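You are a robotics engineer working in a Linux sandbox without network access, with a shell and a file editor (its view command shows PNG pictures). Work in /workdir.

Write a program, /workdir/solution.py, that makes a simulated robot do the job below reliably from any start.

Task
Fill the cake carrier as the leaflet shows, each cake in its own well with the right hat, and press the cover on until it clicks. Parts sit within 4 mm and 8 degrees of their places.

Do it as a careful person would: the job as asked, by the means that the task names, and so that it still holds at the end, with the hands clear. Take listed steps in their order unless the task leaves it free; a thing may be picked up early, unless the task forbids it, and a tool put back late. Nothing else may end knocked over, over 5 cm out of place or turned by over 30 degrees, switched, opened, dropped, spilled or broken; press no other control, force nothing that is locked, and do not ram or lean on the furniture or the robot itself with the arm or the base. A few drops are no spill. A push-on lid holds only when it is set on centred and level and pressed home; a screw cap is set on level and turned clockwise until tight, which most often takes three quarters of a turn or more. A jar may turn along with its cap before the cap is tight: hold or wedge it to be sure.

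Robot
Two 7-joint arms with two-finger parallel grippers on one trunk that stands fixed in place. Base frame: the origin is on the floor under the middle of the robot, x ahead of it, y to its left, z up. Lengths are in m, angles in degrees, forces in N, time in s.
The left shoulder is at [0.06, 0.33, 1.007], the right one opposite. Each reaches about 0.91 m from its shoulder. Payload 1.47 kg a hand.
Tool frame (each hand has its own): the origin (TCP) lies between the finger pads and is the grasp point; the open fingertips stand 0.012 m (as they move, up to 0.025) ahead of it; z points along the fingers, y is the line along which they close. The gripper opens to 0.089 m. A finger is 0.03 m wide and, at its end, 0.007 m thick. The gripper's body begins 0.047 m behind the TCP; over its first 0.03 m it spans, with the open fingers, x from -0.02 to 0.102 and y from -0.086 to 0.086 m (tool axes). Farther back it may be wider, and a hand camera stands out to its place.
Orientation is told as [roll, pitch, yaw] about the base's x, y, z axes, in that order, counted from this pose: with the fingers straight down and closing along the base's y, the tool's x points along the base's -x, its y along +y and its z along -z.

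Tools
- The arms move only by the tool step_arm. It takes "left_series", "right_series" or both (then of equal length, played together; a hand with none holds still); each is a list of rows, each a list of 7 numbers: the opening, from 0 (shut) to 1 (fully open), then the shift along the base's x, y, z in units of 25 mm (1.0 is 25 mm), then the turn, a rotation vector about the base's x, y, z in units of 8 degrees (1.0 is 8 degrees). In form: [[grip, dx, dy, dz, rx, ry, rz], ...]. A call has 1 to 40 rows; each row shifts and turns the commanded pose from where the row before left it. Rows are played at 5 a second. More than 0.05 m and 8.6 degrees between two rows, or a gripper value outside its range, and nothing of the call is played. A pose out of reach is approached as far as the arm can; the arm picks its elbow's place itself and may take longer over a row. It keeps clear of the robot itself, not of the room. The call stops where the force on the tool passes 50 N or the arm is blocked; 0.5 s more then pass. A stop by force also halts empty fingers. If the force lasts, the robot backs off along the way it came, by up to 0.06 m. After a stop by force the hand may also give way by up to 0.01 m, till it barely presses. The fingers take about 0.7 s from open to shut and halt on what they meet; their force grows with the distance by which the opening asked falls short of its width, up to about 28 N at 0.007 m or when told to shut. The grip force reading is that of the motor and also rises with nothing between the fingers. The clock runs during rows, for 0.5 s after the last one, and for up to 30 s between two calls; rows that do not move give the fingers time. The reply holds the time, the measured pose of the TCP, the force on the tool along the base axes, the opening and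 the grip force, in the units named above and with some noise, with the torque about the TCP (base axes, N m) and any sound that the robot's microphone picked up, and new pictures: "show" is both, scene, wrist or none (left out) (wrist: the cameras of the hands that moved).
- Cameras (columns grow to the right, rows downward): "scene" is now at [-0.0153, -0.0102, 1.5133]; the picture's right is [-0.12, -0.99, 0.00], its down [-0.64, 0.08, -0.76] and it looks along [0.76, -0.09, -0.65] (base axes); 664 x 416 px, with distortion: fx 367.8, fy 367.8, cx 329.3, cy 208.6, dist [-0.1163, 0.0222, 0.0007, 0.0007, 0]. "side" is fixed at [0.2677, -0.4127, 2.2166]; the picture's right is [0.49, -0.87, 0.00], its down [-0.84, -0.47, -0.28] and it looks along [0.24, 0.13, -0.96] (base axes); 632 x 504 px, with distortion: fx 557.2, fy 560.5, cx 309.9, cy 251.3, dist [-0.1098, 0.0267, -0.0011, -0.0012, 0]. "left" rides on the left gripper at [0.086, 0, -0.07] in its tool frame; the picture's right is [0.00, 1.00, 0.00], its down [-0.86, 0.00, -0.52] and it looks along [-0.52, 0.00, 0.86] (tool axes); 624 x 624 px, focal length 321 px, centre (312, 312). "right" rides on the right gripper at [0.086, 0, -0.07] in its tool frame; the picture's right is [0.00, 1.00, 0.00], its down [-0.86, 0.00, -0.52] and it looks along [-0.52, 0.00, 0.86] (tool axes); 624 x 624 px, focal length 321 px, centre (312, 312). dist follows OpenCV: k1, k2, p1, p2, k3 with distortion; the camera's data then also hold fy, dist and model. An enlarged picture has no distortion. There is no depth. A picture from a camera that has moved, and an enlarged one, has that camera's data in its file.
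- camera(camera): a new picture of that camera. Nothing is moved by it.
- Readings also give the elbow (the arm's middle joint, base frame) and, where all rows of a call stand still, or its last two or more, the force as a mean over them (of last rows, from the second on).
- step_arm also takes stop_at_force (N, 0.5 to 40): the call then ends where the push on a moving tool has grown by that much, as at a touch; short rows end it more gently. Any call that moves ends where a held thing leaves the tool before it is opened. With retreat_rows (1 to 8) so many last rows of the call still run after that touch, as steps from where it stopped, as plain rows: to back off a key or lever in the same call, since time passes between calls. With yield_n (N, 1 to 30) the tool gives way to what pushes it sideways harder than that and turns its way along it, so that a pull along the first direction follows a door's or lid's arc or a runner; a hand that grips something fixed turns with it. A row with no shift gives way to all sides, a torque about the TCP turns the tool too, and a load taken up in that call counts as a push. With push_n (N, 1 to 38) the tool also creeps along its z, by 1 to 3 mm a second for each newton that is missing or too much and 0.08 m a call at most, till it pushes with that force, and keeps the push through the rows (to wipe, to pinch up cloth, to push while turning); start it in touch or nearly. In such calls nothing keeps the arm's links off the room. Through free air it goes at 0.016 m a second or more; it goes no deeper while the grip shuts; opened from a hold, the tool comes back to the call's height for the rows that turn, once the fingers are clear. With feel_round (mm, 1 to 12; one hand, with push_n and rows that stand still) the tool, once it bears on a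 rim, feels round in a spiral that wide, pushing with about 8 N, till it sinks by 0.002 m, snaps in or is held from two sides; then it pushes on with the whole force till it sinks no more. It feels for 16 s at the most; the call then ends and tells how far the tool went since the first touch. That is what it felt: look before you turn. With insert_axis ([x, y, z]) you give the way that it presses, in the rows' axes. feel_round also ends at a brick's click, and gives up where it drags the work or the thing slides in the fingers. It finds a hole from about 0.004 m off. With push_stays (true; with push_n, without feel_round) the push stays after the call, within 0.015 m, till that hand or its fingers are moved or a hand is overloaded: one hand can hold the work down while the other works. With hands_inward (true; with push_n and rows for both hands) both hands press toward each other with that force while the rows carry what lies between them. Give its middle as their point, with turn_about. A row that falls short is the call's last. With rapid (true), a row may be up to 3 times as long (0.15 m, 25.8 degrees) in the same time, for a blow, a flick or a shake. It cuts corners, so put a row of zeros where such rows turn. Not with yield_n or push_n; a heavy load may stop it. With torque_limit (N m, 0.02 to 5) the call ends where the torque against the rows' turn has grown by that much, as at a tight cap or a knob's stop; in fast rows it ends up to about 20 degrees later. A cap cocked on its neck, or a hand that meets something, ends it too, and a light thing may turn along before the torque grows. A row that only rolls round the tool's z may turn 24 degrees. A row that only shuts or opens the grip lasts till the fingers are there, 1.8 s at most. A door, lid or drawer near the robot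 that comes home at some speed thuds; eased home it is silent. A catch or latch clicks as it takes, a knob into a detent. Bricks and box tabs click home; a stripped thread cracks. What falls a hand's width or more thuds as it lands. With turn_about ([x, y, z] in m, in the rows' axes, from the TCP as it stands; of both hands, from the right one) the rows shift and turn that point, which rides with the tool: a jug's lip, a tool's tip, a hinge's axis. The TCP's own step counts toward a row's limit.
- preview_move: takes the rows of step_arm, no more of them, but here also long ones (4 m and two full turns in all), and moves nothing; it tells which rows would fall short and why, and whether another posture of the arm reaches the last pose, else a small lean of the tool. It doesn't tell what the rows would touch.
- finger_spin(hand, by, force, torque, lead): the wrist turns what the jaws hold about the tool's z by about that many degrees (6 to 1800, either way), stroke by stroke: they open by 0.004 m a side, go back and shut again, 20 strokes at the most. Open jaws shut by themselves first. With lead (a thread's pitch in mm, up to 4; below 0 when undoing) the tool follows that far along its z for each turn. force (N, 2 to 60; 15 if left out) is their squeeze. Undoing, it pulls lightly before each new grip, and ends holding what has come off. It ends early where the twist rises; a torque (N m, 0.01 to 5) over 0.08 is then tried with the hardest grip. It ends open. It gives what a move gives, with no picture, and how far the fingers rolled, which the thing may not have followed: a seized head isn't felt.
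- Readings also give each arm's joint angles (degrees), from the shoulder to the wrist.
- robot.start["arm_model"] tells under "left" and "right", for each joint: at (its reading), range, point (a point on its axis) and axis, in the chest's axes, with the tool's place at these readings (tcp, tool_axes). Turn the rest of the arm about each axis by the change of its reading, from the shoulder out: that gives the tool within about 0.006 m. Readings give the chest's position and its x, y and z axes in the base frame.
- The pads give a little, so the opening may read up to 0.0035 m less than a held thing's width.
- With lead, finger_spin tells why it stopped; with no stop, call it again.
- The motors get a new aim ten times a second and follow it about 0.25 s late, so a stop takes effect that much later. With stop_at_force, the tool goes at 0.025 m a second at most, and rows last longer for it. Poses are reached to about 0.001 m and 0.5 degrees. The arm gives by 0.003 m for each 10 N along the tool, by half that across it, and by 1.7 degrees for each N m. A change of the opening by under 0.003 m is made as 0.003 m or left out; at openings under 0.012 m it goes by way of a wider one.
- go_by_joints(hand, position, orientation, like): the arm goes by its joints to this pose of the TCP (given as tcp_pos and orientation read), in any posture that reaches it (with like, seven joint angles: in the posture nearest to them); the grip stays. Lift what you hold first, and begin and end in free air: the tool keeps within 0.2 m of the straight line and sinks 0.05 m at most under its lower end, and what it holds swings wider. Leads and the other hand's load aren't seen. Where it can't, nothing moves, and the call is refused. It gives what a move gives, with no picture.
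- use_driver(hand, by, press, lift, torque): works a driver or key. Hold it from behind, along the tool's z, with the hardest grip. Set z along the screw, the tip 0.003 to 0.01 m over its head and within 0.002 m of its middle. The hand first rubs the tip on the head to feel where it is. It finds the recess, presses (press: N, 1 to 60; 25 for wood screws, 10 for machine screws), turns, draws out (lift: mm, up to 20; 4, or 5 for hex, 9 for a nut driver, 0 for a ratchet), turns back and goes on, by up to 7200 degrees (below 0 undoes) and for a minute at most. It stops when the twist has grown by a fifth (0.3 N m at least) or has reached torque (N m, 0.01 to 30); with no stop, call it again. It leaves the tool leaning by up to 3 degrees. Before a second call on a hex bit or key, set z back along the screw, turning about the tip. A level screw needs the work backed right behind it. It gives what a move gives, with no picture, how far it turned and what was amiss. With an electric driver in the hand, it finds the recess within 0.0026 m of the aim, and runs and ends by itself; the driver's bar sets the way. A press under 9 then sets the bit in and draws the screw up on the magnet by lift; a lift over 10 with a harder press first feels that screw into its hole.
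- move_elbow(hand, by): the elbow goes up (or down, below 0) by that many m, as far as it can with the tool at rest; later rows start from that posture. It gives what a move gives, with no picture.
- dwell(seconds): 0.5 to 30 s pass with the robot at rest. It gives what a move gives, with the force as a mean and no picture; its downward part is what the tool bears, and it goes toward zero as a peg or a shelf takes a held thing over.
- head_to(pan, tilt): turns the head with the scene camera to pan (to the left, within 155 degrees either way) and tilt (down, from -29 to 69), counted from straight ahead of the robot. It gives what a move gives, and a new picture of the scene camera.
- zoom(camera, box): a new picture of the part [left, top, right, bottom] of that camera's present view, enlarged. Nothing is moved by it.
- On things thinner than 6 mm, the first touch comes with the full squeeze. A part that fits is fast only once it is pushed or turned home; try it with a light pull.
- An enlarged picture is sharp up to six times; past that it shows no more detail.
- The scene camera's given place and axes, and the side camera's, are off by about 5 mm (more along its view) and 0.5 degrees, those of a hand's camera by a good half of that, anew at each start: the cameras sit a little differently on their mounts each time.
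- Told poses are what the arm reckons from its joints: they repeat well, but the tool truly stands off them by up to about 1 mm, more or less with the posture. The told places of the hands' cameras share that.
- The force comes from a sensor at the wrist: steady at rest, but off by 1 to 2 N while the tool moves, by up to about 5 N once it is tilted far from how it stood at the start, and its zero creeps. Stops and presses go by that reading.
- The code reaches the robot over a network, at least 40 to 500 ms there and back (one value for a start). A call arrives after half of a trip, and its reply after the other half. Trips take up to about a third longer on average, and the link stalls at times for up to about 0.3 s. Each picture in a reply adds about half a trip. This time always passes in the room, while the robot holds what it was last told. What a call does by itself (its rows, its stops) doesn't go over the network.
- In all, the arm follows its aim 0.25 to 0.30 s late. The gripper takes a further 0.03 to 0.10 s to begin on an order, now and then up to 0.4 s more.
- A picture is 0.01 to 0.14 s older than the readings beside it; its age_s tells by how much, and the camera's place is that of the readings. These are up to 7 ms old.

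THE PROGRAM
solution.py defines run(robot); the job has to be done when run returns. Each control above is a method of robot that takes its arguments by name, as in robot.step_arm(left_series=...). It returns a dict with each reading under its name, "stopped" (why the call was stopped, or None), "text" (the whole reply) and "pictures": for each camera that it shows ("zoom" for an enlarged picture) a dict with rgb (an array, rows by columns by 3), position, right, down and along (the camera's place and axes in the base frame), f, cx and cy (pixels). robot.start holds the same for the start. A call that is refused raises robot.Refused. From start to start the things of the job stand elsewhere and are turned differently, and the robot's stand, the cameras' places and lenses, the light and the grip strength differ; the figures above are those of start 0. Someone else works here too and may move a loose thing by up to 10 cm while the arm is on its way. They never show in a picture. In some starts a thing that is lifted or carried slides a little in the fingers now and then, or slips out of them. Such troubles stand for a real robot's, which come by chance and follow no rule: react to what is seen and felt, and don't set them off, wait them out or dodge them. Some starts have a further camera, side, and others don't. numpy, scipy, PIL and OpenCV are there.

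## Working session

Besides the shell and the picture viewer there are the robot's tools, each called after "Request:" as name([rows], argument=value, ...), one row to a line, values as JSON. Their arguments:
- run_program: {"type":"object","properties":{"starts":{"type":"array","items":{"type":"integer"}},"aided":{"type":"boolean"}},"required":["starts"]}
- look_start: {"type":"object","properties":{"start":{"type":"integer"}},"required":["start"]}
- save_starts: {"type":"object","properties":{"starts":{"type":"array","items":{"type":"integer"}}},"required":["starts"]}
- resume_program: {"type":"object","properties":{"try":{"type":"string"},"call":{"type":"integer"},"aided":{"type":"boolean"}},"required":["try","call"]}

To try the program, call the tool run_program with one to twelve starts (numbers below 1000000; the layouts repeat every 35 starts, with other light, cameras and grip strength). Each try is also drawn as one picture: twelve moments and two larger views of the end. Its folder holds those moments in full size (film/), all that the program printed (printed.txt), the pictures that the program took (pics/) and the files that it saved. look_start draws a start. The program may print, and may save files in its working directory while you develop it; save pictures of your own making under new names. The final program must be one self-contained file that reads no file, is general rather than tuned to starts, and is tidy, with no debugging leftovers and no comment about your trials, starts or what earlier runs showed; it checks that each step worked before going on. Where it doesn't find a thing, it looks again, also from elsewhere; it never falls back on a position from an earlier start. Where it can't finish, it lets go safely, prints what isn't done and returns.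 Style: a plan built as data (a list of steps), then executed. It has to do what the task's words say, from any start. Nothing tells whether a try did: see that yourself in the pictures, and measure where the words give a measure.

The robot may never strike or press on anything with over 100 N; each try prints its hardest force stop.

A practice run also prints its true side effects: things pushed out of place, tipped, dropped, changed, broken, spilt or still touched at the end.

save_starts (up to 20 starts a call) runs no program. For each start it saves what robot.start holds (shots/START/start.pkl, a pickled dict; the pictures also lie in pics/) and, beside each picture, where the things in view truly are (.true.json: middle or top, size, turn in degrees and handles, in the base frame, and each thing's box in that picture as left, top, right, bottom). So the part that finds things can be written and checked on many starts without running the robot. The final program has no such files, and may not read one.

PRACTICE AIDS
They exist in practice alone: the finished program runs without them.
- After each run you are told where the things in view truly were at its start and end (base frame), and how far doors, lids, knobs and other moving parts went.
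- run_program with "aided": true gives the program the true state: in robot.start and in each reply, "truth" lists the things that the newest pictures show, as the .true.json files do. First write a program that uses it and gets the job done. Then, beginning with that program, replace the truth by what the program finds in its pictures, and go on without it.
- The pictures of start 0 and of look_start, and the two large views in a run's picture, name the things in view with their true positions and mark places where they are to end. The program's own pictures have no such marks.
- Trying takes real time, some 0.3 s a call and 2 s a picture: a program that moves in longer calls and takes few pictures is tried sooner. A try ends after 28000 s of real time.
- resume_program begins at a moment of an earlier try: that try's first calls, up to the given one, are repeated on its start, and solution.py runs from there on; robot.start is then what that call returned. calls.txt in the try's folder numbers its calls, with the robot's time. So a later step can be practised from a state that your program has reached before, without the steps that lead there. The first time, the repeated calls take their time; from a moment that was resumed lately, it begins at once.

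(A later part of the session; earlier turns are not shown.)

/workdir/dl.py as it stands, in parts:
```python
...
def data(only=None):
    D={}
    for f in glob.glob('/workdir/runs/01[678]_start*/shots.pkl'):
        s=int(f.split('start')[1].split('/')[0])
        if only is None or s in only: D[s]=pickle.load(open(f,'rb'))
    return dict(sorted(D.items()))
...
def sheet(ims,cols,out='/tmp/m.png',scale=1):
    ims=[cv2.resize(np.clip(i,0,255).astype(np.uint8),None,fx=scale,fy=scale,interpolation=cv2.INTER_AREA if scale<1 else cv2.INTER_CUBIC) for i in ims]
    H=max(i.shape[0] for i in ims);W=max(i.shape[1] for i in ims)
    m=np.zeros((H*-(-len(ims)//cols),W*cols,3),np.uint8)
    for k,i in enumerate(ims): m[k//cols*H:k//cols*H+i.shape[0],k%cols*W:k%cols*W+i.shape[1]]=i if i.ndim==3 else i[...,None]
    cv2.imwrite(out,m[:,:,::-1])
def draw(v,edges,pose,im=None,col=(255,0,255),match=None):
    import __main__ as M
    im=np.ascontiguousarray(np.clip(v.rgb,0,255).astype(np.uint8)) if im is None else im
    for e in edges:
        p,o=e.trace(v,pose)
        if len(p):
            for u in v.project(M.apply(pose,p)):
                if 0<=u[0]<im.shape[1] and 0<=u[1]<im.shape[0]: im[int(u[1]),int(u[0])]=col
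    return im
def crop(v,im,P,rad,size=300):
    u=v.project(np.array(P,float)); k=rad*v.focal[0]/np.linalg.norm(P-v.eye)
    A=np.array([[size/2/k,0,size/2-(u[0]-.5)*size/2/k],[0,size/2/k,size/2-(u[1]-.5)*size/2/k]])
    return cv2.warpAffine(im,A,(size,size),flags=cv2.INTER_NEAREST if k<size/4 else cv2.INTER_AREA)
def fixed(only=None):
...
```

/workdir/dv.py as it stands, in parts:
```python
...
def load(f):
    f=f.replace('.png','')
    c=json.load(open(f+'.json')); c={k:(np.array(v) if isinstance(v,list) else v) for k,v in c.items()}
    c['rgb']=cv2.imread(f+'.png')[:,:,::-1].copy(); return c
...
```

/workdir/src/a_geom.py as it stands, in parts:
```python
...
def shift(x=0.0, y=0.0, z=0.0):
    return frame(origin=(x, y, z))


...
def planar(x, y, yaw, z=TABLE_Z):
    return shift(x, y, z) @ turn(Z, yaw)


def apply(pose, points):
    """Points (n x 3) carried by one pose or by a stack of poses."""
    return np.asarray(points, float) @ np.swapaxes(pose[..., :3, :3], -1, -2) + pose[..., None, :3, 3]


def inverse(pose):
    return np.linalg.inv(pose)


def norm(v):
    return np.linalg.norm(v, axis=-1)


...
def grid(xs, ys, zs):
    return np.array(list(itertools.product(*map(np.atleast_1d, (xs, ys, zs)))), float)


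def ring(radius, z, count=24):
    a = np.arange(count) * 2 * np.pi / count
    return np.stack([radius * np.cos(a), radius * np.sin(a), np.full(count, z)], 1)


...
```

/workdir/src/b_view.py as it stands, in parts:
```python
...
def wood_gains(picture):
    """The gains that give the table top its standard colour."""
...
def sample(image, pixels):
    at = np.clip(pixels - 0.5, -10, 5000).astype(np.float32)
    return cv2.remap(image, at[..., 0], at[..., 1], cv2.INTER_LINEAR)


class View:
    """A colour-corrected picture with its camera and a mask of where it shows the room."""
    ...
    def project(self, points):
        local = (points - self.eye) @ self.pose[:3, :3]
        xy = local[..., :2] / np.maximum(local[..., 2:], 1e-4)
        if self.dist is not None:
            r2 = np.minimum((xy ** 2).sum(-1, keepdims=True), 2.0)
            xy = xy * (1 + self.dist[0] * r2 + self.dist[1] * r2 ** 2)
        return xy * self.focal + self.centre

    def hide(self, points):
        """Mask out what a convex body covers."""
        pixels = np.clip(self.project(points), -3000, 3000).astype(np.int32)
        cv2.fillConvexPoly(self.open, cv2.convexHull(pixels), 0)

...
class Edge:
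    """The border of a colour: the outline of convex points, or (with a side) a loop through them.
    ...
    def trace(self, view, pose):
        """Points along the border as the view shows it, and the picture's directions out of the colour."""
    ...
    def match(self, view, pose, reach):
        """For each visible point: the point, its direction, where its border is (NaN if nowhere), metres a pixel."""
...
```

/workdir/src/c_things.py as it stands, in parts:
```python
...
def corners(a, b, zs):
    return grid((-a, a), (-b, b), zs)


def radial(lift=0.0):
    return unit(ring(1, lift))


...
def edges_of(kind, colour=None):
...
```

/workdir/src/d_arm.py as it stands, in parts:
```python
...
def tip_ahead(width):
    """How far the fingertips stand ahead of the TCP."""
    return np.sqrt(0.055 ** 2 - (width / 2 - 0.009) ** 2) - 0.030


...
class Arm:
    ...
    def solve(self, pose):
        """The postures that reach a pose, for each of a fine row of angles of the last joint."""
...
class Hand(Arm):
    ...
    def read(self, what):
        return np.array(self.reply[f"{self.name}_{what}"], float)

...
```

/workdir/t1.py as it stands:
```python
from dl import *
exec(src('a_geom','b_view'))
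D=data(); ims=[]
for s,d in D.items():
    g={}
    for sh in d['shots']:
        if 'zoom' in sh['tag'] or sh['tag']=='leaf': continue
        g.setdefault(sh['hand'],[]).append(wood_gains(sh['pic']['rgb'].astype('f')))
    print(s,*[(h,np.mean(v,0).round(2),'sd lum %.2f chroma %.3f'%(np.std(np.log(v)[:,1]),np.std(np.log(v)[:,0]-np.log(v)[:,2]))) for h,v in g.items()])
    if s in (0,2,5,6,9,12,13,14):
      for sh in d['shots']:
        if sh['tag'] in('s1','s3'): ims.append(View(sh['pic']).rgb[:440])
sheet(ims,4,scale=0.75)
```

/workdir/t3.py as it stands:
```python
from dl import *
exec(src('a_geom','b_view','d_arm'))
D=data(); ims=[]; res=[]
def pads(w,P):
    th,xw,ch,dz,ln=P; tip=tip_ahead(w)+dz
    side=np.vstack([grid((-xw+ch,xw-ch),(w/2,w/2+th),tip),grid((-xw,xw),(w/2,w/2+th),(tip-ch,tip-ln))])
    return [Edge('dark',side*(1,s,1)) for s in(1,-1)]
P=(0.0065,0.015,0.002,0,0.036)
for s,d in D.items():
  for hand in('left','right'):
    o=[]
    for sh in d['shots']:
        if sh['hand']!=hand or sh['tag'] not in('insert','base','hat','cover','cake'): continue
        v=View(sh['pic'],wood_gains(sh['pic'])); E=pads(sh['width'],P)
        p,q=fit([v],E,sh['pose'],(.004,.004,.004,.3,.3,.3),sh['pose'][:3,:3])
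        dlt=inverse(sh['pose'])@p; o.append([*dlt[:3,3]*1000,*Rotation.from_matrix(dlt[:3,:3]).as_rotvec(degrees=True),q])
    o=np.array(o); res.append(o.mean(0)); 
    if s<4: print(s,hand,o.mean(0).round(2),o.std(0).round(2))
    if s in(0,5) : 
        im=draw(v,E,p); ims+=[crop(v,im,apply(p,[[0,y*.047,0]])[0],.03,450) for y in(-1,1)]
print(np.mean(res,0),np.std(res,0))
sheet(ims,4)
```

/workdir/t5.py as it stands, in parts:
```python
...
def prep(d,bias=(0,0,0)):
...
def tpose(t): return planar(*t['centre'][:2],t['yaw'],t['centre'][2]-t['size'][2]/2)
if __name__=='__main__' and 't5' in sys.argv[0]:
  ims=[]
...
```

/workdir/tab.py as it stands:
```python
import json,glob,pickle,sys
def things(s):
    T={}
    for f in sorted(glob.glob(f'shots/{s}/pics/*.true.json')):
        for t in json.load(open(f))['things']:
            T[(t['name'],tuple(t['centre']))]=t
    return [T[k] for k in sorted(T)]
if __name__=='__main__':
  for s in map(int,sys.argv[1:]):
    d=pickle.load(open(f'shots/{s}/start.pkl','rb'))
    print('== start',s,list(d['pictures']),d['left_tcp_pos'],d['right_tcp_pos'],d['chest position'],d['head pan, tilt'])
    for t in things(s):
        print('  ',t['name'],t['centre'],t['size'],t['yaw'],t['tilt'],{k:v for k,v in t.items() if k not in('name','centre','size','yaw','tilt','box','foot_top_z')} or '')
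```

```bash
cd /workdir && cat t4.py; cat t_table.py; cat exp.py; python3 tab.py 0; python3 -c "
import pickle
d=pickle.load(open('runs/017_start0/shots.pkl','rb'))
for t in d['truth'][:6]: print(t)
print(len(d['truth']))
print([ (s['tag'],s['hand']) for s in d['shots']])
print(d['shots'][0]['pic'].keys())
"
```

```text
from dl import *
exec(src('a_geom','b_view','d_arm'))
from scipy.optimize import minimize
D=fixed()
def pads(w,P):
    th,xw,ch,dz=P; tip=tip_ahead(w)+dz; h=w/2
    side=np.array([(-xw,h,tip-.034),(-xw,h,tip-ch),(-xw+ch,h,tip),(xw-ch,h,tip),(xw,h+.002,tip-.0004),(xw,h+th,tip-.0004),(xw,h+th,tip-.016)])
    return [Edge('dark',side*(1,s,1)) for s in(1,-1)]
def cal(d,hand,P,tags=('insert','base','hat','cover','cake','s0','s1','s2','s3')):
    vs=[]
    for sh in d['shots']:
        if sh['hand']==hand and sh['tag'] in tags: vs.append(View(sh['pic'],wood_gains(sh['pic']),inverse(sh['pose']))); w=sh['width']
    E=pads(w,P)
    p,q=fit(vs,E,np.eye(4),(.004,.004,.004,.3,.3,.3),reaches=(.01,.006,.003,.0015,.001))
    return p,q,vs,E
P=(0.0072,0.015,0.0015,0)
res=[];seg=[]
for s,d in D.items():
  for hand in('left','right'):
    p,q,vs,E=cal(d,hand,P); p2=cal(d,hand,P,('s0','s1','s2','s3'))[0]
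    if q<.45 or norm((p2-p)[:3,3])>.0007: print(s,hand,p[:3,3]*1000,q,(p2-p)[:3,3]*1000)
    res.append([*p[:3,3]*1000,*Rotation.from_matrix(p[:3,:3]).as_rotvec(degrees=True),q,*(p2-p)[:3,3]*1000])
    for v in vs:
        for e in E:
            pts,out,border,scale=e.match(v,p,.001); r=(border-(v.project(apply(p,pts))*out).sum(1))*scale*1000
            seg+=[(*np.abs(a[1:2]),a[0],a[2],x) for a,x in zip(pts,r) if np.isfinite(x)]
print(np.mean(res,0),np.std(res,0),sep='\n')
seg=np.array(seg); y,x,z,r=seg.T; tip=tip_ahead(.0888); y=y-.0444; z=tip-z
for n,m in dict(far1=(x<-.0149)&(z>.02),far2=(x<-.0149)&(z<.02)&(z>.003),tip1=(y<2e-4)&(z<2e-4)&(x<0)&(x>-.012),tip2=(y<2e-4)&(z<2e-4)&(x>0)&(x<.012),top=(y>.0025)&(y<.0055)&(z<2e-4),outer=(y>.006)&(z>.002)&(z<.015)&(x>.0149)).items(): print(n,m.sum(),np.median(r[m]).round(3),r[m].std().round(3))
import pickle,time,sys
exec(open('src/a_geom.py').read()+open('src/b_view.py').read())
def edge(m): return np.vstack([grid(m,np.linspace(-.58,.58,30),0),grid(np.linspace(.02,.45,15),(-.6+m,.6-m),0)])
P=[('wood',1,np.vstack([edge(.005),edge(.02)])),('wood',-1,np.vstack([edge(-.005),edge(-.02)]))]
ims=[];T={}
for s in range(20):
    d=pickle.load(open(f'shots/{s}/start.pkl','rb')); v=View(d['pictures']['scene']); t=time.time()
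    b,y,xy=sweep([v],P,(0.4,-0.05),(0.25,0.3),0.004,np.arange(-15,15.1,0.5))
    i=np.unravel_index(b.argmax(),b.shape); pose=planar(*xy[i],y[i]); T[s]=pose
    wall=(inverse(pose)@[0.06,0.33,0,1])[1]
    print(s,b[i].round(2),xy[i].round(3),y[i],'shoulder to edge',round(0.6-wall,3),round(time.time()-t,2))
    im=d['pictures']['scene']['rgb'].copy(); cv2.polylines(im,[v.project(apply(pose,[[0,-.6,0],[0,.6,0],[.75,.6,0],[.75,-.6,0]])).astype(np.int32)],True,(255,0,0),1); ims.append(cv2.resize(im,None,fx=.6,fy=.6,interpolation=cv2.INTER_AREA))
cv2.imwrite('/tmp/m.png',np.vstack([np.hstack(ims[i:i+4]) for i in range(0,20,4)])[:,:,::-1])
pickle.dump(T,open('tables.pkl','wb'))
import pickle
def run(robot):
    H={n:Hand(robot,n) for n in('left','right')}
    def edge(m): return np.vstack([grid(m,np.linspace(-.58,.58,30),0),grid(np.linspace(.02,.45,15),(-.6+m,.6-m),0)])
    P=[('wood',1,np.vstack([edge(.005),edge(.02)])),('wood',-1,np.vstack([edge(-.005),edge(-.02)]))]
    b,y,xy=sweep([View(robot.start['pictures']['scene'])],P,(0.4,-0.05),(0.25,0.3),0.004,np.arange(-15,15.1,0.5))
    i=np.unravel_index(b.argmax(),b.shape); T=planar(*xy[i],y[i]); yaw=y[i]
    truth={}
    def solids(h,top=0.9):
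        o=H['left' if h.name=='right' else 'right']; p,r=o.balls(o.joints[None],hand_balls(o.opening))
        return Solids([(T@shift(.375,0,0),(.375,.6,top-.74),0),(T@shift(0,1.115,0),(2,.5,2),0),(T@shift(.62,.15,0),(.22,.4,.36),0),
          (shift(-.3,0,.6),(.46,.5,.16),0),(shift(-.15,0,1),(0,0,.6),.05)]+[(shift(*a),(0,0,0),c+.02) for a,c in zip(p[0],r)])
    shots=[]
    def goto(h,poses,top=.9):
        S=solids(h,top); tb=hand_balls(h.opening)
        c=[x for x in (h.posture(p,tb,S,h.joints) for p in poses) if x]
        if not c: print('unreachable'); return False
        q=min(c,key=lambda x:x[1])[0]
        try: way=h.route(h.joints,q,tb,S)
        except Trouble as e: print(e); return False
        for w in way: h.go(w)
        
        if np.abs(h.joints-q).max()>0.15 or len(way)>2: print(h.name,len(way),np.degrees(q).round(),np.degrees(h.joints-q).round(1),h.reply['time_s'])
        return True
    def shot(h,tag,at=None,rad=None):
        if at is None: r=robot.camera(camera=h.name); pic=r['pictures'][h.name]
        else:
            v=View(shots[-1]['pic']); u=v.project(np.array(at)); k=rad*v.focal[0]/norm(np.array(at)-v.pose[:3,3])
            r=robot.zoom(camera=h.name,box=[float(np.clip(x,0,624)) for x in (*(u-k),*(u+k))]); pic=r['pictures']['zoom']
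        for t in r.get('truth',[]): truth[t['name'],tuple(t['centre'])]=t
        shots.append(dict(tag=tag,hand=h.name,pic=pic,pose=h.pose,width=float(h.read('width'))))
    def station(h,y,lean=0,x=0.15,z=0.47): return [h.camera_pose(np.maximum(apply(T,[[x,y,z]])[0],(0.42,-9,0)),yaw+d,lean) for d in (0,12,-12)]
    L,R=H['left'],H['right']
    if goto(R,station(R,-.42,12)): shot(R,'s0')
    if goto(L,station(L,.38)): shot(L,'s1')
    if goto(L,station(L,.1,15)): shot(L,'s2'); shot(L,'leaf',apply(T,[[.53,.04,.08]])[0],.17)
    goto(L,station(L,.38,0,0.1))
    if goto(R,station(R,-.17,-5)): shot(R,'s3')
    def close(h,name,d,rad,k=0):
        c=[t for t in truth.values() if name in t['name']]
        if len(c)<=k: return
        p=np.array(c[k]['centre']); az=heading(p-h.shoulder)
        for lean in (0,15,30):
            poses=[h.camera_pose(p+apply(turn(Z,a)@turn(Y,-lean-8),[[0,0,d]])[0],a,lean) for a in (az,az+25,az-25)]
            if goto(h,poses,.885 if h is R else .8):
                shot(h,name); 
                if rad: shot(h,name+' zoom',p,rad)
                return
    close(R,'base',.3,0); close(R,'hat',.29,.06); close(R,'hat',.29,.06,3); close(R,'cover',.3,0)
    goto(R,station(R,-.4,0,0.1))
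    close(L,'insert',.26,0); close(L,'cake',.22,.06)
    pickle.dump(dict(shots=shots,truth=list(truth.values()),table=T),open('shots.pkl','wb'))
== start 0 ['scene', 'right', 'left', 'side'] [0.3814, 0.0883, 1.0654] [0.442, -0.3195, 1.021] [-0.0001, -0.0, 1.007] [-6.7, 40.5]
   blue hat pick [0.694, -0.239, 0.751] [0.025, 0.025, 0.064] -4.0 96 
   blue hat pick [0.724, -0.506, 0.75] [0.025, 0.025, 0.064] -86.0 103 
   chocolate bite cake [0.609, 0.321, 0.767] [0.051, 0.051, 0.046] 6.0 0 
   chocolate bite cake [0.611, 0.139, 0.767] [0.051, 0.051, 0.046] -40.0 0 
   clear carrier cover [0.86, -0.425, 0.811] [0.246, 0.174, 0.142] -162.0 0 
   green hat pick [0.701, -0.44, 0.75] [0.025, 0.025, 0.064] -139.0 103 
   green hat pick [0.804, -0.297, 0.751] [0.025, 0.025, 0.064] -169.0 104 
   lemon bite cake [0.531, 0.241, 0.767] [0.051, 0.051, 0.046] 4.0 0 
   lemon bite cake [0.628, 0.232, 0.767] [0.051, 0.051, 0.046] -88.0 0 
   pick block [0.596, -0.377, 0.752] [0.28, 0.05, 0.024] -87.0 0 
   pink hat pick [0.543, -0.594, 0.751] [0.025, 0.025, 0.064] 126.0 104 
   pink hat pick [0.544, -0.156, 0.75] [0.025, 0.025, 0.064] 0.0 103 
   red velvet bite cake [0.502, 0.13, 0.765] [0.051, 0.051, 0.046] -94.0 7 
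   red velvet bite cake [0.511, 0.326, 0.767] [0.051, 0.051, 0.046] 150.0 0 
   teal carrier base [0.674, -0.088, 0.751] [0.252, 0.18, 0.022] 93.0 0 
   white six well insert [0.775, 0.228, 0.761] [0.228, 0.156, 0.042] -89.0 0 
{'name': 'teal carrier base', 'centre': [0.674, -0.088, 0.751], 'size': [0.252, 0.18, 0.022], 'yaw': 93.0, 'tilt': 0, 'foot_top_z': [0.74, 0.762]}
{'name': 'white six well insert', 'centre': [0.775, 0.228, 0.761], 'size': [0.228, 0.156, 0.042], 'yaw': -89.0, 'tilt': 0, 'foot_top_z': [0.74, 0.782]}
{'name': 'lemon bite cake', 'centre': [0.628, 0.232, 0.767], 'size': [0.051, 0.051, 0.046], 'yaw': -88.0, 'tilt': 0, 'foot_top_z': [0.744, 0.79]}
{'name': 'blue hat pick', 'centre': [0.724, -0.506, 0.75], 'size': [0.025, 0.025, 0.064], 'yaw': -86.0, 'tilt': 103, 'foot_top_z': [0.728, 0.772]}
{'name': 'red velvet bite cake', 'centre': [0.511, 0.326, 0.767], 'size': [0.051, 0.051, 0.046], 'yaw': 150.0, 'tilt': 0, 'foot_top_z': [0.744, 0.79]}
{'name': 'green hat pick', 'centre': [0.701, -0.44, 0.75], 'size': [0.025, 0.025, 0.064], 'yaw': -139.0, 'tilt': 103, 'foot_top_z': [0.728, 0.772]}
17
[('s0', 'right'), ('s1', 'left'), ('s2', 'left'), ('leaf', 'left'), ('s3', 'right'), ('base', 'right'), ('hat', 'right'), ('hat zoom', 'right'), ('hat', 'right'), ('hat zoom', 'right'), ('cover', 'right'), ('insert', 'left'), ('cake', 'left'), ('cake zoom', 'left')]
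dict_keys(['position', 'right', 'down', 'along', 'f', 'cx', 'cy', 'age_s', 'rgb'])
```

View /workdir/start0/pics/000_scene.png

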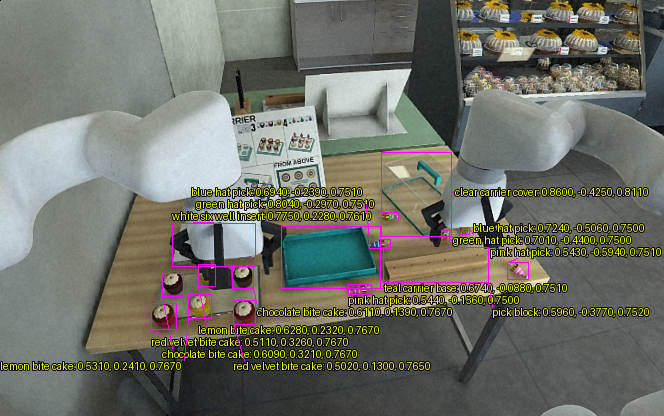

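```bash
cd /workdir && cat > t6.py <<'E'
from t5 import *
import t5
E
cat > /tmp/a.py <<'E'
import sys; sys.path.insert(0,'/workdir')
from dl import *
D=data([5])
d=D[5]
sheet([s['pic']['rgb'] for s in d['shots'] if s['tag'] in('s0','s1','s2','s3','leaf','hat')][:6],3,scale=0.85)
E
rm t6.py; python3 /tmp/a.py
```

```text
(no output)
```

View /tmp/m.png

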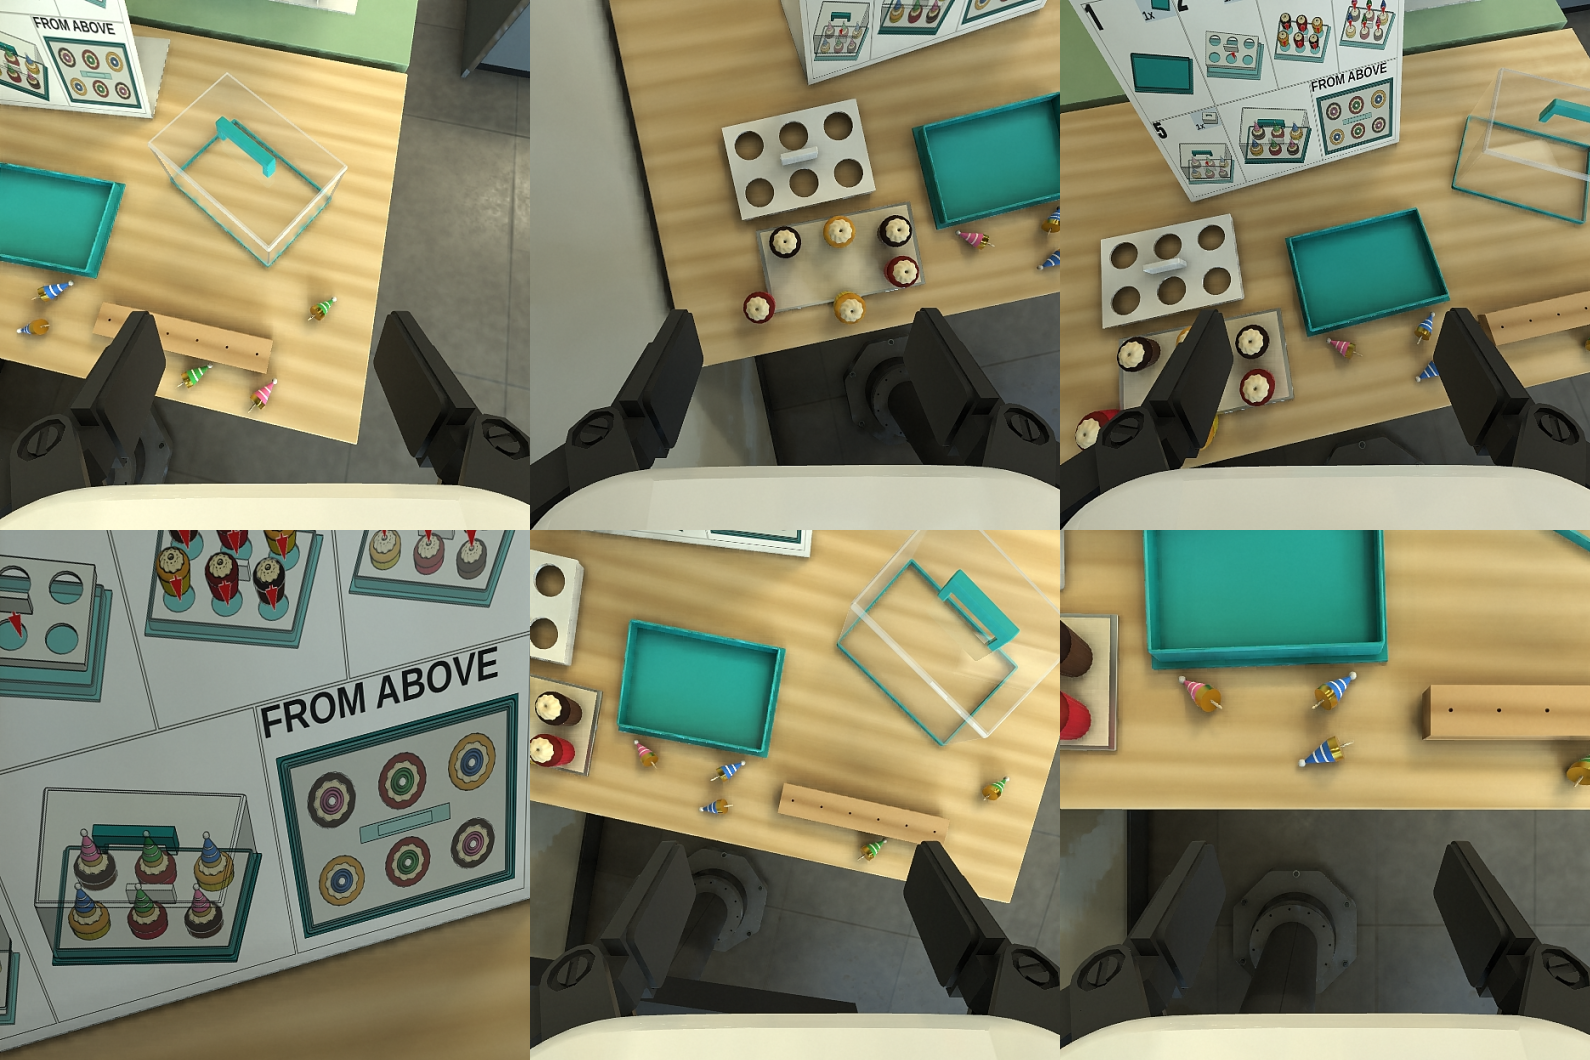

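```bash
cd /workdir && cat > t6.py <<'E'
exec(open('t5.py').read().split("if __name__")[0])
rows={}
for s,d in D.items():
    prep(d)
    for sh in d['shots']:
        for k,name in(('base','carrier base'),('cover','cover')):
            if 'zoom' in sh['tag'] or sh['tag']=='leaf': continue
            t=[t for t in d['truth'] if name in t['name']][0]; T=tpose(t); v=sh['v']
            u=v.project(apply(T,corners(.126,.09,0)))
            if u.min()<5 or u.max()>619 or sample(v.open,u[None]).min()<.5: continue
            E=edges_of(k)[:4]
            p,q=fit([v],E,T,(.005,.005,.005,.01,.01,2))
            e=(p-T)[:3,3]*1000
            rows.setdefault((k,sh['tag'],sh['hand']),[]).append([*(sh['pose'][:3,:3].T@e),*e,q,norm(T[:3,3]-v.eye)])
for k,r in rows.items():
    print(k,len(r),np.mean(r,0).round(2),np.std(r,0).round(2))
E
time python3 t6.py
```

```text
('cover', 's0', 'right') 11 [-0.64  0.56  0.   -0.39 -0.61 -0.43  0.68  0.51] [0.52 1.46 1.53 1.06 1.35 1.34 0.18 0.01]
('base', 's3', 'right') 14 [-1.18 -0.82  3.17  0.16  0.9  -3.37  0.98  0.5 ] [1.16 0.99 0.88 0.91 1.03 1.07 0.03 0.01]
('cover', 's3', 'right') 13 [-0.35 -0.35 -1.42 -0.99  0.15  1.12  0.66  0.54] [1.09 1.07 1.69 1.14 1.02 1.69 0.09 0.02]
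('base', 'base', 'right') 14 [-1.1   0.35  3.3   0.87 -0.03 -3.39  0.96  0.31] [0.85 0.56 0.84 0.87 0.61 0.75 0.05 0.  ]
('cover', 'cover', 'right') 14 [-0.12  0.51  0.56  0.19 -0.46 -0.54  0.94  0.37] [0.87 0.89 0.57 0.73 1.05 0.54 0.04 0.  ]
('base', 's2', 'left') 8 [-2.23  0.45  3.55  0.68 -0.65 -4.19  0.96  0.49] [1.64 0.88 1.2  0.87 0.87 1.64 0.07 0.01]
('base', 'hat', 'right') 2 [-1.22  0.16  1.3  -0.37 -0.19 -1.74  0.97  0.33] [0.39 0.35 0.27 0.43 0.38 0.03 0.   0.  ]
('cover', 'hat', 'right') 1 [ 0.26  1.07  1.61  0.93 -1.19 -1.25  0.61  0.38] [0. 0. 0. 0. 0. 0. 0. 0.]
('cover', 's2', 'left') 1 [-1.54 -1.63  1.34  0.04  1.64 -2.03  0.86  0.67] [0. 0. 0. 0. 0. 0. 0. 0.]
('base', 's1', 'left') 2 [-0.93  1.79  2.13 -0.04 -1.81 -2.31  0.98  0.61] [0.72 0.29 0.89 0.24 0.25 1.14 0.   0.  ]
real	0m12.160s
user	0m9.421s
sys	0m2.888s
```

```bash
cd /workdir && cat > t7.py <<'E'
exec(open('t5.py').read().split("if __name__")[0])
B=(-.0006,0,.0024)
from scipy.optimize import least_squares
for d in D.values(): prep(d,B)
def refine(model,x0,cases,slack,reach=.0015,rounds=3):
    """cases: (views,pose,colour). model(x,colour)->edges. per-case xy/yaw free"""
    x=np.array(x0,float)
    for _ in range(rounds):
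        A=[];b=[];Q=[]
        for i,(vs,pose,col) in enumerate(cases):
            E=model(x,col); p,q=fit(vs,E,pose,slack); Q.append(q)
            J=[];r=[];K=[]
            for v in vs:
              for j,e in enumerate(E):
                m=e.match(v,p,reach)
                if not m: continue
                pts,out,border,scale=m; ok=np.isfinite(border)
                if not ok.any(): continue
                pts,out,border,scale=pts[ok],out[ok],border[ok],scale[ok]
                # express pts as convex combination of two model points
                P=e.points; px=v.project(apply(p,P))
                a=np.arange(len(P)) if e.side else cv2.convexHull(np.float32(px),returnPoints=False)[:,0]; bb=np.roll(a,-1)
                dv=P[bb]-P[a]; t=np.clip(((pts[:,None]-P[a])*dv).sum(-1)/((dv**2).sum(-1)+1e-15),0,1)
                k=norm(P[a]+t[...,None]*dv-pts[:,None]).argmin(1); t=t[np.arange(len(k)),k][:,None]
                def f(xx,pp): 
                    PP=model(xx,col)[j].points; return ((v.project(apply(pp,PP[a[k]]*(1-t)+PP[bb[k]]*t))*out).sum(1)-border)*scale
                r0=f(x,p); w=1/(scale+.0002)/(1+(r0/(scale+.0003))**2)
                J.append(np.stack([(f(x+1e-4*u,p)-r0)/1e-4 for u in np.eye(len(x))],1)*w[:,None]); r.append(r0*w)
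                K.append(np.stack([(f(x,shift(*1e-4*u)@p)-r0)/1e-4 for u in np.eye(3)[:2]],1)*w[:,None])
            if not J: continue
            J=np.vstack(J);r=np.concatenate(r);K=np.vstack(K)
            Pm=K@np.linalg.inv(K.T@K+np.eye(2)/.001**2)
            A.append(J-Pm@(K.T@J)); b.append(r-Pm@(K.T@r))
        A=np.vstack(A);b=np.concatenate(b); H=A.T@A+np.eye(len(x))/.001**2
        x-=np.linalg.solve(H,A.T@b); print((x*1000).round(2),np.mean(Q).round(2))
    print('sd',(np.sqrt(np.diag(np.linalg.inv(H)))*1000).round(2))
    return x
def cases(name,tags):
    L=[]
    for s,d in D.items():
        for t in d['truth']:
            if name not in t['name'] or t['tilt']>0: continue
            for sh in d['shots']:
                if sh['tag'] in tags:
                    u=sh['v'].project(np.array([t['centre']]))
                    if u.min()>60 and u.max()<564 and sample(sh['v'].open,u[None]).min()>.5: L.append(([sh['v']],tpose(t),t['name'].split(' bite')[0]))
    return L
S=(.003,.003,1e-5,.01,.01,1)
if __name__=='__main__' and 't7' in sys.argv[0]:
  print('base')
  refine(lambda x,c:[Edge('teal',np.vstack([corners(x[0],x[1],(0,x[2])),corners(x[3],x[4],.022)]))],(.126,.09,.004,.117,.081),cases('base',('base','s3','s2','hat')),S)
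  print('insert')
  def ins(x,c):
    W=grid((-x[0],0,x[0]),(-x[1],x[1]),0)
    return [Edge("white", ring(x[2], z) + well, radial() * way, 1) for well in W for z, way in ((x[3], 1), (x[4], -1))]+[Edge("white", corners(x[5], x[6], (x[4], x[3])))]
  refine(ins,(.075,.0405,.024,.019,.015,.114,.078),cases('insert',('insert','s1','s2')),S)
  print('cover')
  def cov(x,c):
    bars = [(x[0], x[1]), (-x[3], x[3])], [(-x[1], x[1]), (x[2], x[3])]
    return [Edge("teal", grid(*bar, (0, x[4])) * (way, way, 1)) for bar in bars for way in (1, -1)] + [Edge("teal", corners(x[5], x[6], (x[7], x[8])))]
  refine(cov,(.121,.123,.085,.087,.005,.049,.008,.130,.142),cases('cover',('cover','s0','s3')),S)
E
time python3 t7.py
```

```text
base
[125.52  89.35   4.85 117.41  81.8 ] 0.93
[125.05  88.95   5.64 117.79  82.23] 0.97
[124.85  88.76   5.68 117.97  82.45] 0.97
sd [0.14 0.09 0.33 0.12 0.1 ]
insert
[ 75.77  40.06  24.3   17.16  13.97 114.25  78.15] 0.93
[ 75.94  39.97  24.36  16.81  13.87 114.26  78.17] 0.98
[ 75.99  39.95  24.37  16.72  13.91 114.26  78.18] 0.98
sd [0.06 0.03 0.03 0.22 0.23 0.09 0.07]
cover
[121.12 123.3   84.81  87.25   5.54  49.24   7.78 130.49 140.99] 0.75
[121.14 123.42  84.69  87.31   5.87  49.3    7.69 130.61 140.71] 0.78
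[121.14 123.48  84.62  87.32   5.98  49.35   7.65 130.55 140.58] 0.78
sd [0.04 0.07 0.03 0.05 0.18 0.07 0.03 0.17 0.13]
real	0m24.757s
user	0m22.331s
sys	0m2.490s
```

```bash
cd /workdir && cat > /tmp/a.py <<'E'
import sys; sys.path.insert(0,'/workdir')
exec(open('t7.py').read().split("if __name__")[0])
ims=[]
for s in (0,5):
  d=D[s]
  t=[t for t in d['truth'] if 'base' in t['name']][0]; T=tpose(t)
  v=[x for x in d['shots'] if x['tag']=='base'][0]['v']
  E=[Edge('teal',corners(.126,.09,0)),Edge('teal',corners(.118,.082,.022)),Edge('teal',corners(.126,.09,.004))]
  p,q=fit([v],edges_of('base'),T,S)
  for c in corners(.12,.085,.01):
    im=crop(v,v.rgb*1.3,apply(p,[c])[0],.025,380)
    u=v.project(apply(p,[c])[0]); k=.025*v.focal[0]/norm(apply(p,[c])[0]-v.eye)
    im=np.ascontiguousarray(np.clip(im,0,255).astype(np.uint8))
    for e,col in zip(E,((255,0,0),(255,0,255),(255,255,0))):
        px=(v.project(apply(p,e.points[[0,1,3,2]]))-u)*190/k+190
        cv2.polylines(im,[px.astype(np.int32)],True,col,1)
    ims.append(im)
sheet(ims,4)
E
python3 /tmp/a.py
```

```text
Traceback (most recent call last):
  File "/tmp/a.py", line 2, in <module>
    exec(open('t7.py').read().split("if __name__")[0])
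    ~~~~^^^^^^^^^^^^^^^^^^^^^^^^^^^^^^^^^^^^^^^^^^^^^^
  File "<string>", line 1
    exec(open('t5.py').read().split("
                                    ^
SyntaxError: unterminated string literal (detected at line 1)
```

View /tmp/m.png

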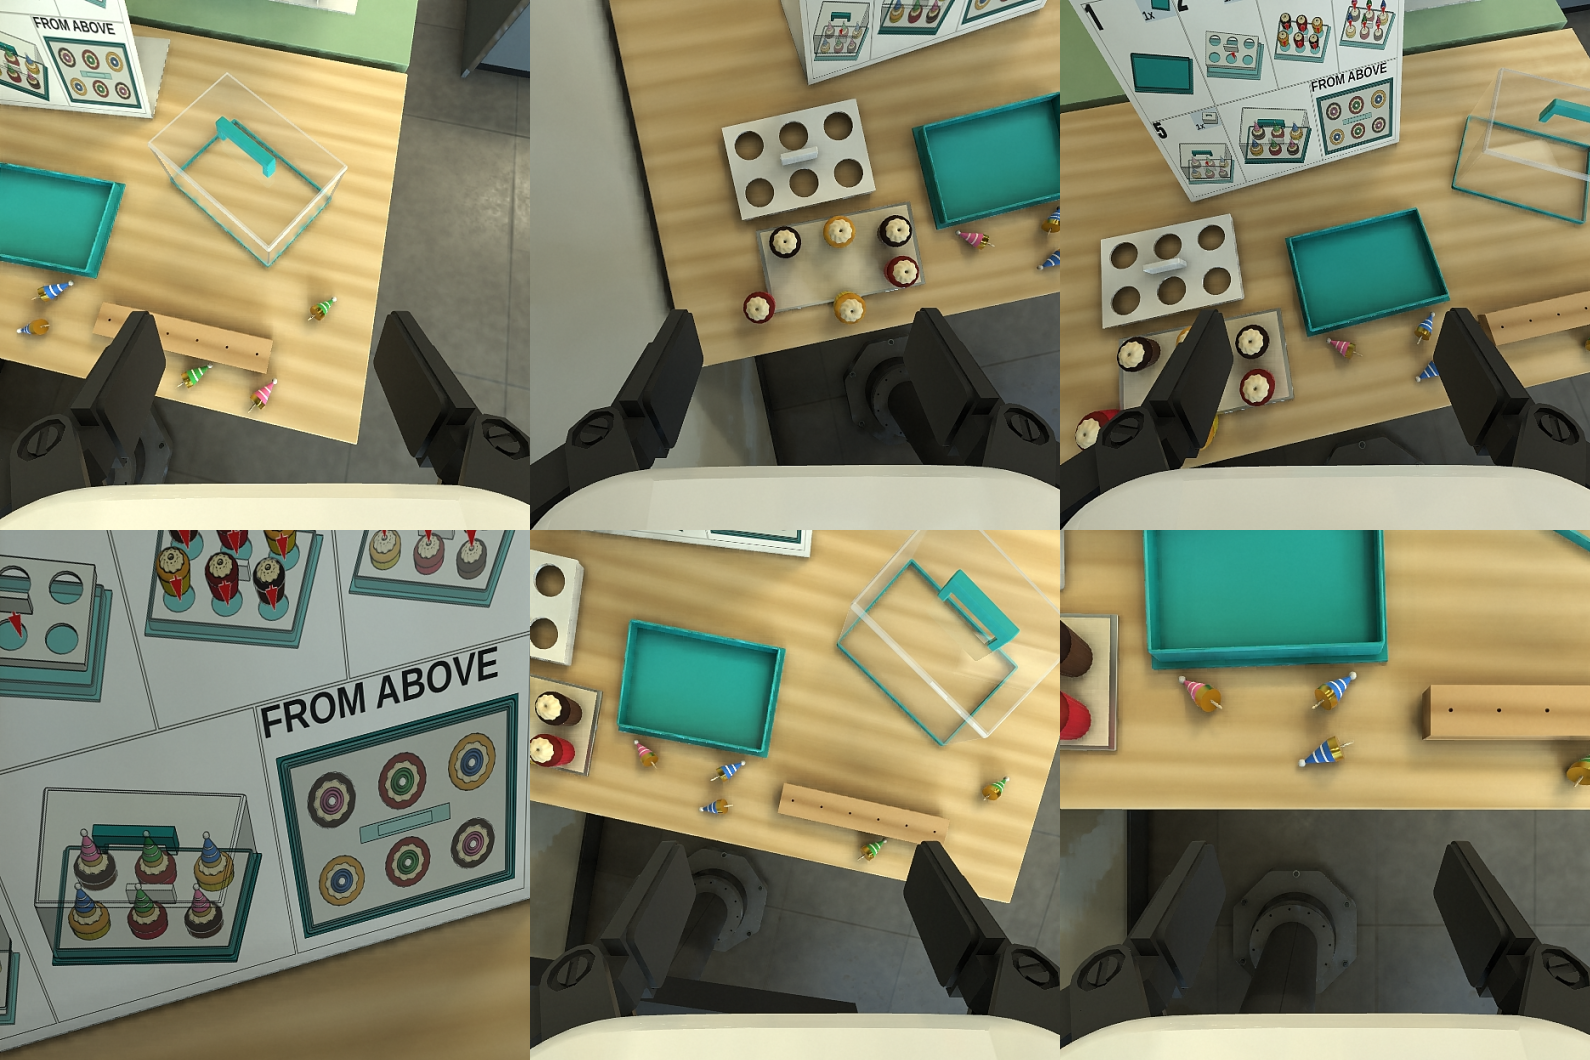

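```bash
cd /workdir && cat > dd.py <<'E'
import pickle,glob,time,sys,os
import numpy as np, cv2
np.set_printoptions(precision=4,suppress=True,linewidth=170)
for _f in sorted(glob.glob('/workdir/src/*.py')): exec(compile(open(_f).read(),_f,'exec'))
exec(open('/workdir/dl.py').read().replace('    import __main__ as M\n','').replace('M.',''))
def pads(w,P=(0.0072,0.015,0.0015,0)):
    th,xw,ch,dz=P; tip=tip_ahead(w)+dz; h=w/2
    side=np.array([(-xw,h,tip-.034),(-xw,h,tip-ch),(-xw+ch,h,tip),(xw-ch,h,tip),(xw,h+.002,tip-.0004),(xw,h+th,tip-.0004),(xw,h+th,tip-.016)])
    return [Edge('dark',side*(1,s,1)) for s in(1,-1)]
def cal(d,hand,tags=('insert','base','hat','cover','cake','s0','s1','s2','s3')):
    vs=[]
    for sh in d['shots']:
        if sh['hand']==hand and sh['tag'] in tags: vs.append(View(sh['pic'],wood_gains(sh['pic']),inverse(sh['pose']))); w=sh['width']
    return fit(vs,pads(w),np.eye(4),(.004,.004,.004,.3,.3,.3),reaches=(.01,.006,.003,.0015,.001))[0]
def prep(d,bias=(-.0006,0,.0024)):
    C={h:cal(d,h)@shift(*bias) for h in('left','right')}
    G={h:np.mean([wood_gains(sh['pic']) for sh in d['shots'] if sh['hand']==h and sh['tag'][0]=='s'],0) for h in C}
    for sh in d['shots']:
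        T=sh['pose']; v=sh['v']=View(sh['pic'],G[sh['hand']],T@inverse(C[sh['hand']])@inverse(T))
        w=sh['width']/2; tip=tip_ahead(2*w)
        for s in(1,-1):
            v.hide(apply(T,grid((-.017,.017),(s*(w-.001),s*(w+.014)),(tip+.001,tip-.05))))
            v.hide(apply(T,np.vstack([grid((-.017,.022),(s*(w+.001),s*(w+.03)),tip-.037),grid((-.017,.022),(s*.012,s*.1),-.058)])))
        v.hide(apply(T,grid((-.03,.027),(-.1,.1),(-.046,-.06))))
def load(only=None):
    D=fixed(only)
    for d in D.values(): prep(d)
    return D
def tpose(t): return planar(*t['centre'][:2],t['yaw'],t['centre'][2]-t['size'][2]/2)
def views(d,*tags): return [x['v'] for x in d['shots'] if x['tag'] in tags]
def truths(d,name): return [t for t in d['truth'] if name in t['name']]
def over(v,P,rad,items,size=380,gain=1.0):
    """items: (edges,pose,col)"""
    P=np.array(P,float); im=np.ascontiguousarray(np.clip(crop(v,v.rgb*gain,P,rad,size),0,255).astype(np.uint8))
    u=v.project(P); k=rad*v.focal[0]/norm(P-v.eye)
    for E,p,col in items:
        for e in E:
            pts,_=e.trace(v,p)
            if len(pts):
                for x in (v.project(apply(p,pts))-u)*size/2/k+size/2: cv2.circle(im,(int(x[0]),int(x[1])),0,col,-1)
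    return im
E
python3 - <<'E'
s=open('/workdir/t7.py').read()
s='from dd import *\n'+s[s.index('def refine'):s.index("if __name__=='__main__'")].replace('def cases(name,tags)','def cases(D,name,tags)')
open('/workdir/refine.py','w').write(s)
E
rm -f t1.py t2.py t3.py t6.py t7.py
cat > /tmp/a.py <<'E'
from refine import *
D=load((0,5))
ims=[]
for s,d in D.items():
  T=tpose(truths(d,'base')[0]); v=views(d,'base')[0]
  E=[Edge('teal',corners(.126,.09,0)),Edge('teal',corners(.118,.082,.022)),Edge('teal',corners(.126,.09,.004))]
  p,q=fit([v],edges_of('base'),T,S)
  for c in corners(.12,.085,.01):
    im=crop(v,v.rgb*1.3,apply(p,[c])[0],.025,380)
    u=v.project(apply(p,[c])[0]); k=.025*v.focal[0]/norm(apply(p,[c])[0]-v.eye)
    im=np.ascontiguousarray(np.clip(im,0,255).astype(np.uint8))
    for e,col in zip(E,((255,0,0),(255,0,255),(255,255,0))):
        px=(v.project(apply(p,e.points[[0,1,3,2]]))-u)*190/k+190
        cv2.polylines(im,[px.astype(np.int32)],True,col,1)
    ims.append(im)
sheet(ims,4)
E
export PYTHONPATH=/workdir; python3 /tmp/a.py
```

```text
Traceback (most recent call last):
  File "/tmp/a.py", line 1, in <module>
    from refine import *
  File "/workdir/refine.py", line 1, in <module>
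    from dd import *
  File "/workdir/dd.py", line 2, in <module>
    import numpy as np, cv2
ModuleNotFoundError: No module named 'cv2'
```

View /tmp/m.png

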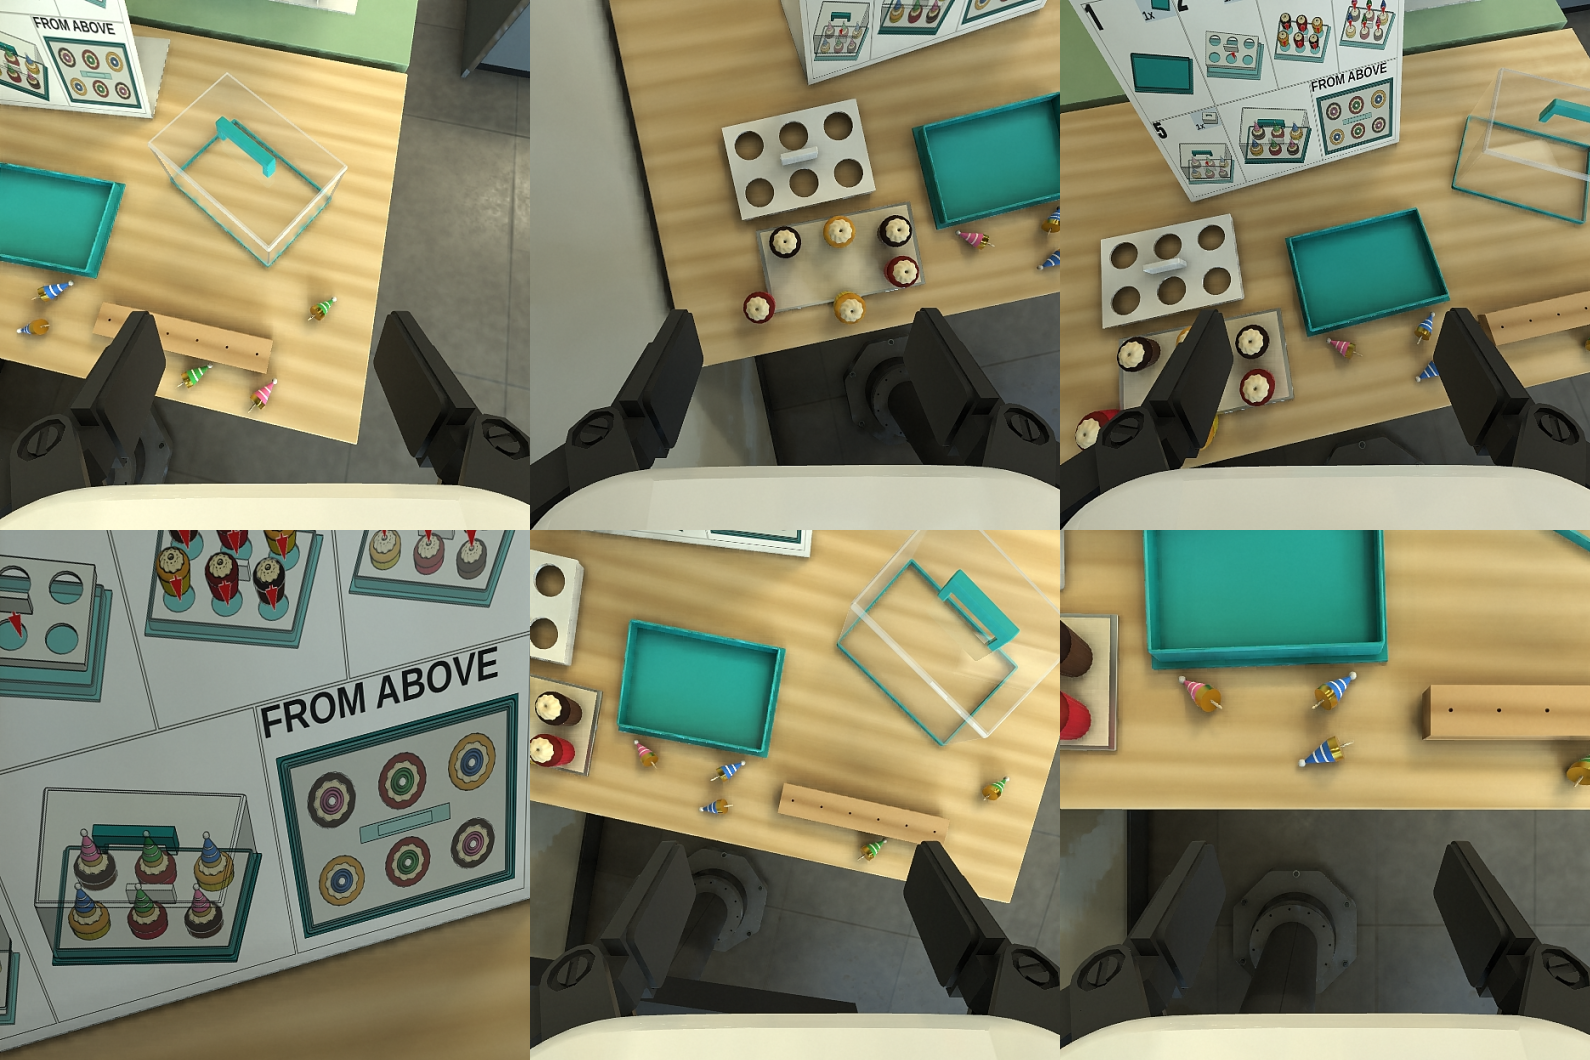

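```bash
cd /workdir && rm -f /tmp/m.png; cp /tmp/a.py a.py && python3 a.py && ls -la /tmp/m.png
```

```text
-rw-r--r-- 1 agent agent 468339 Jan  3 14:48 /tmp/m.png
```

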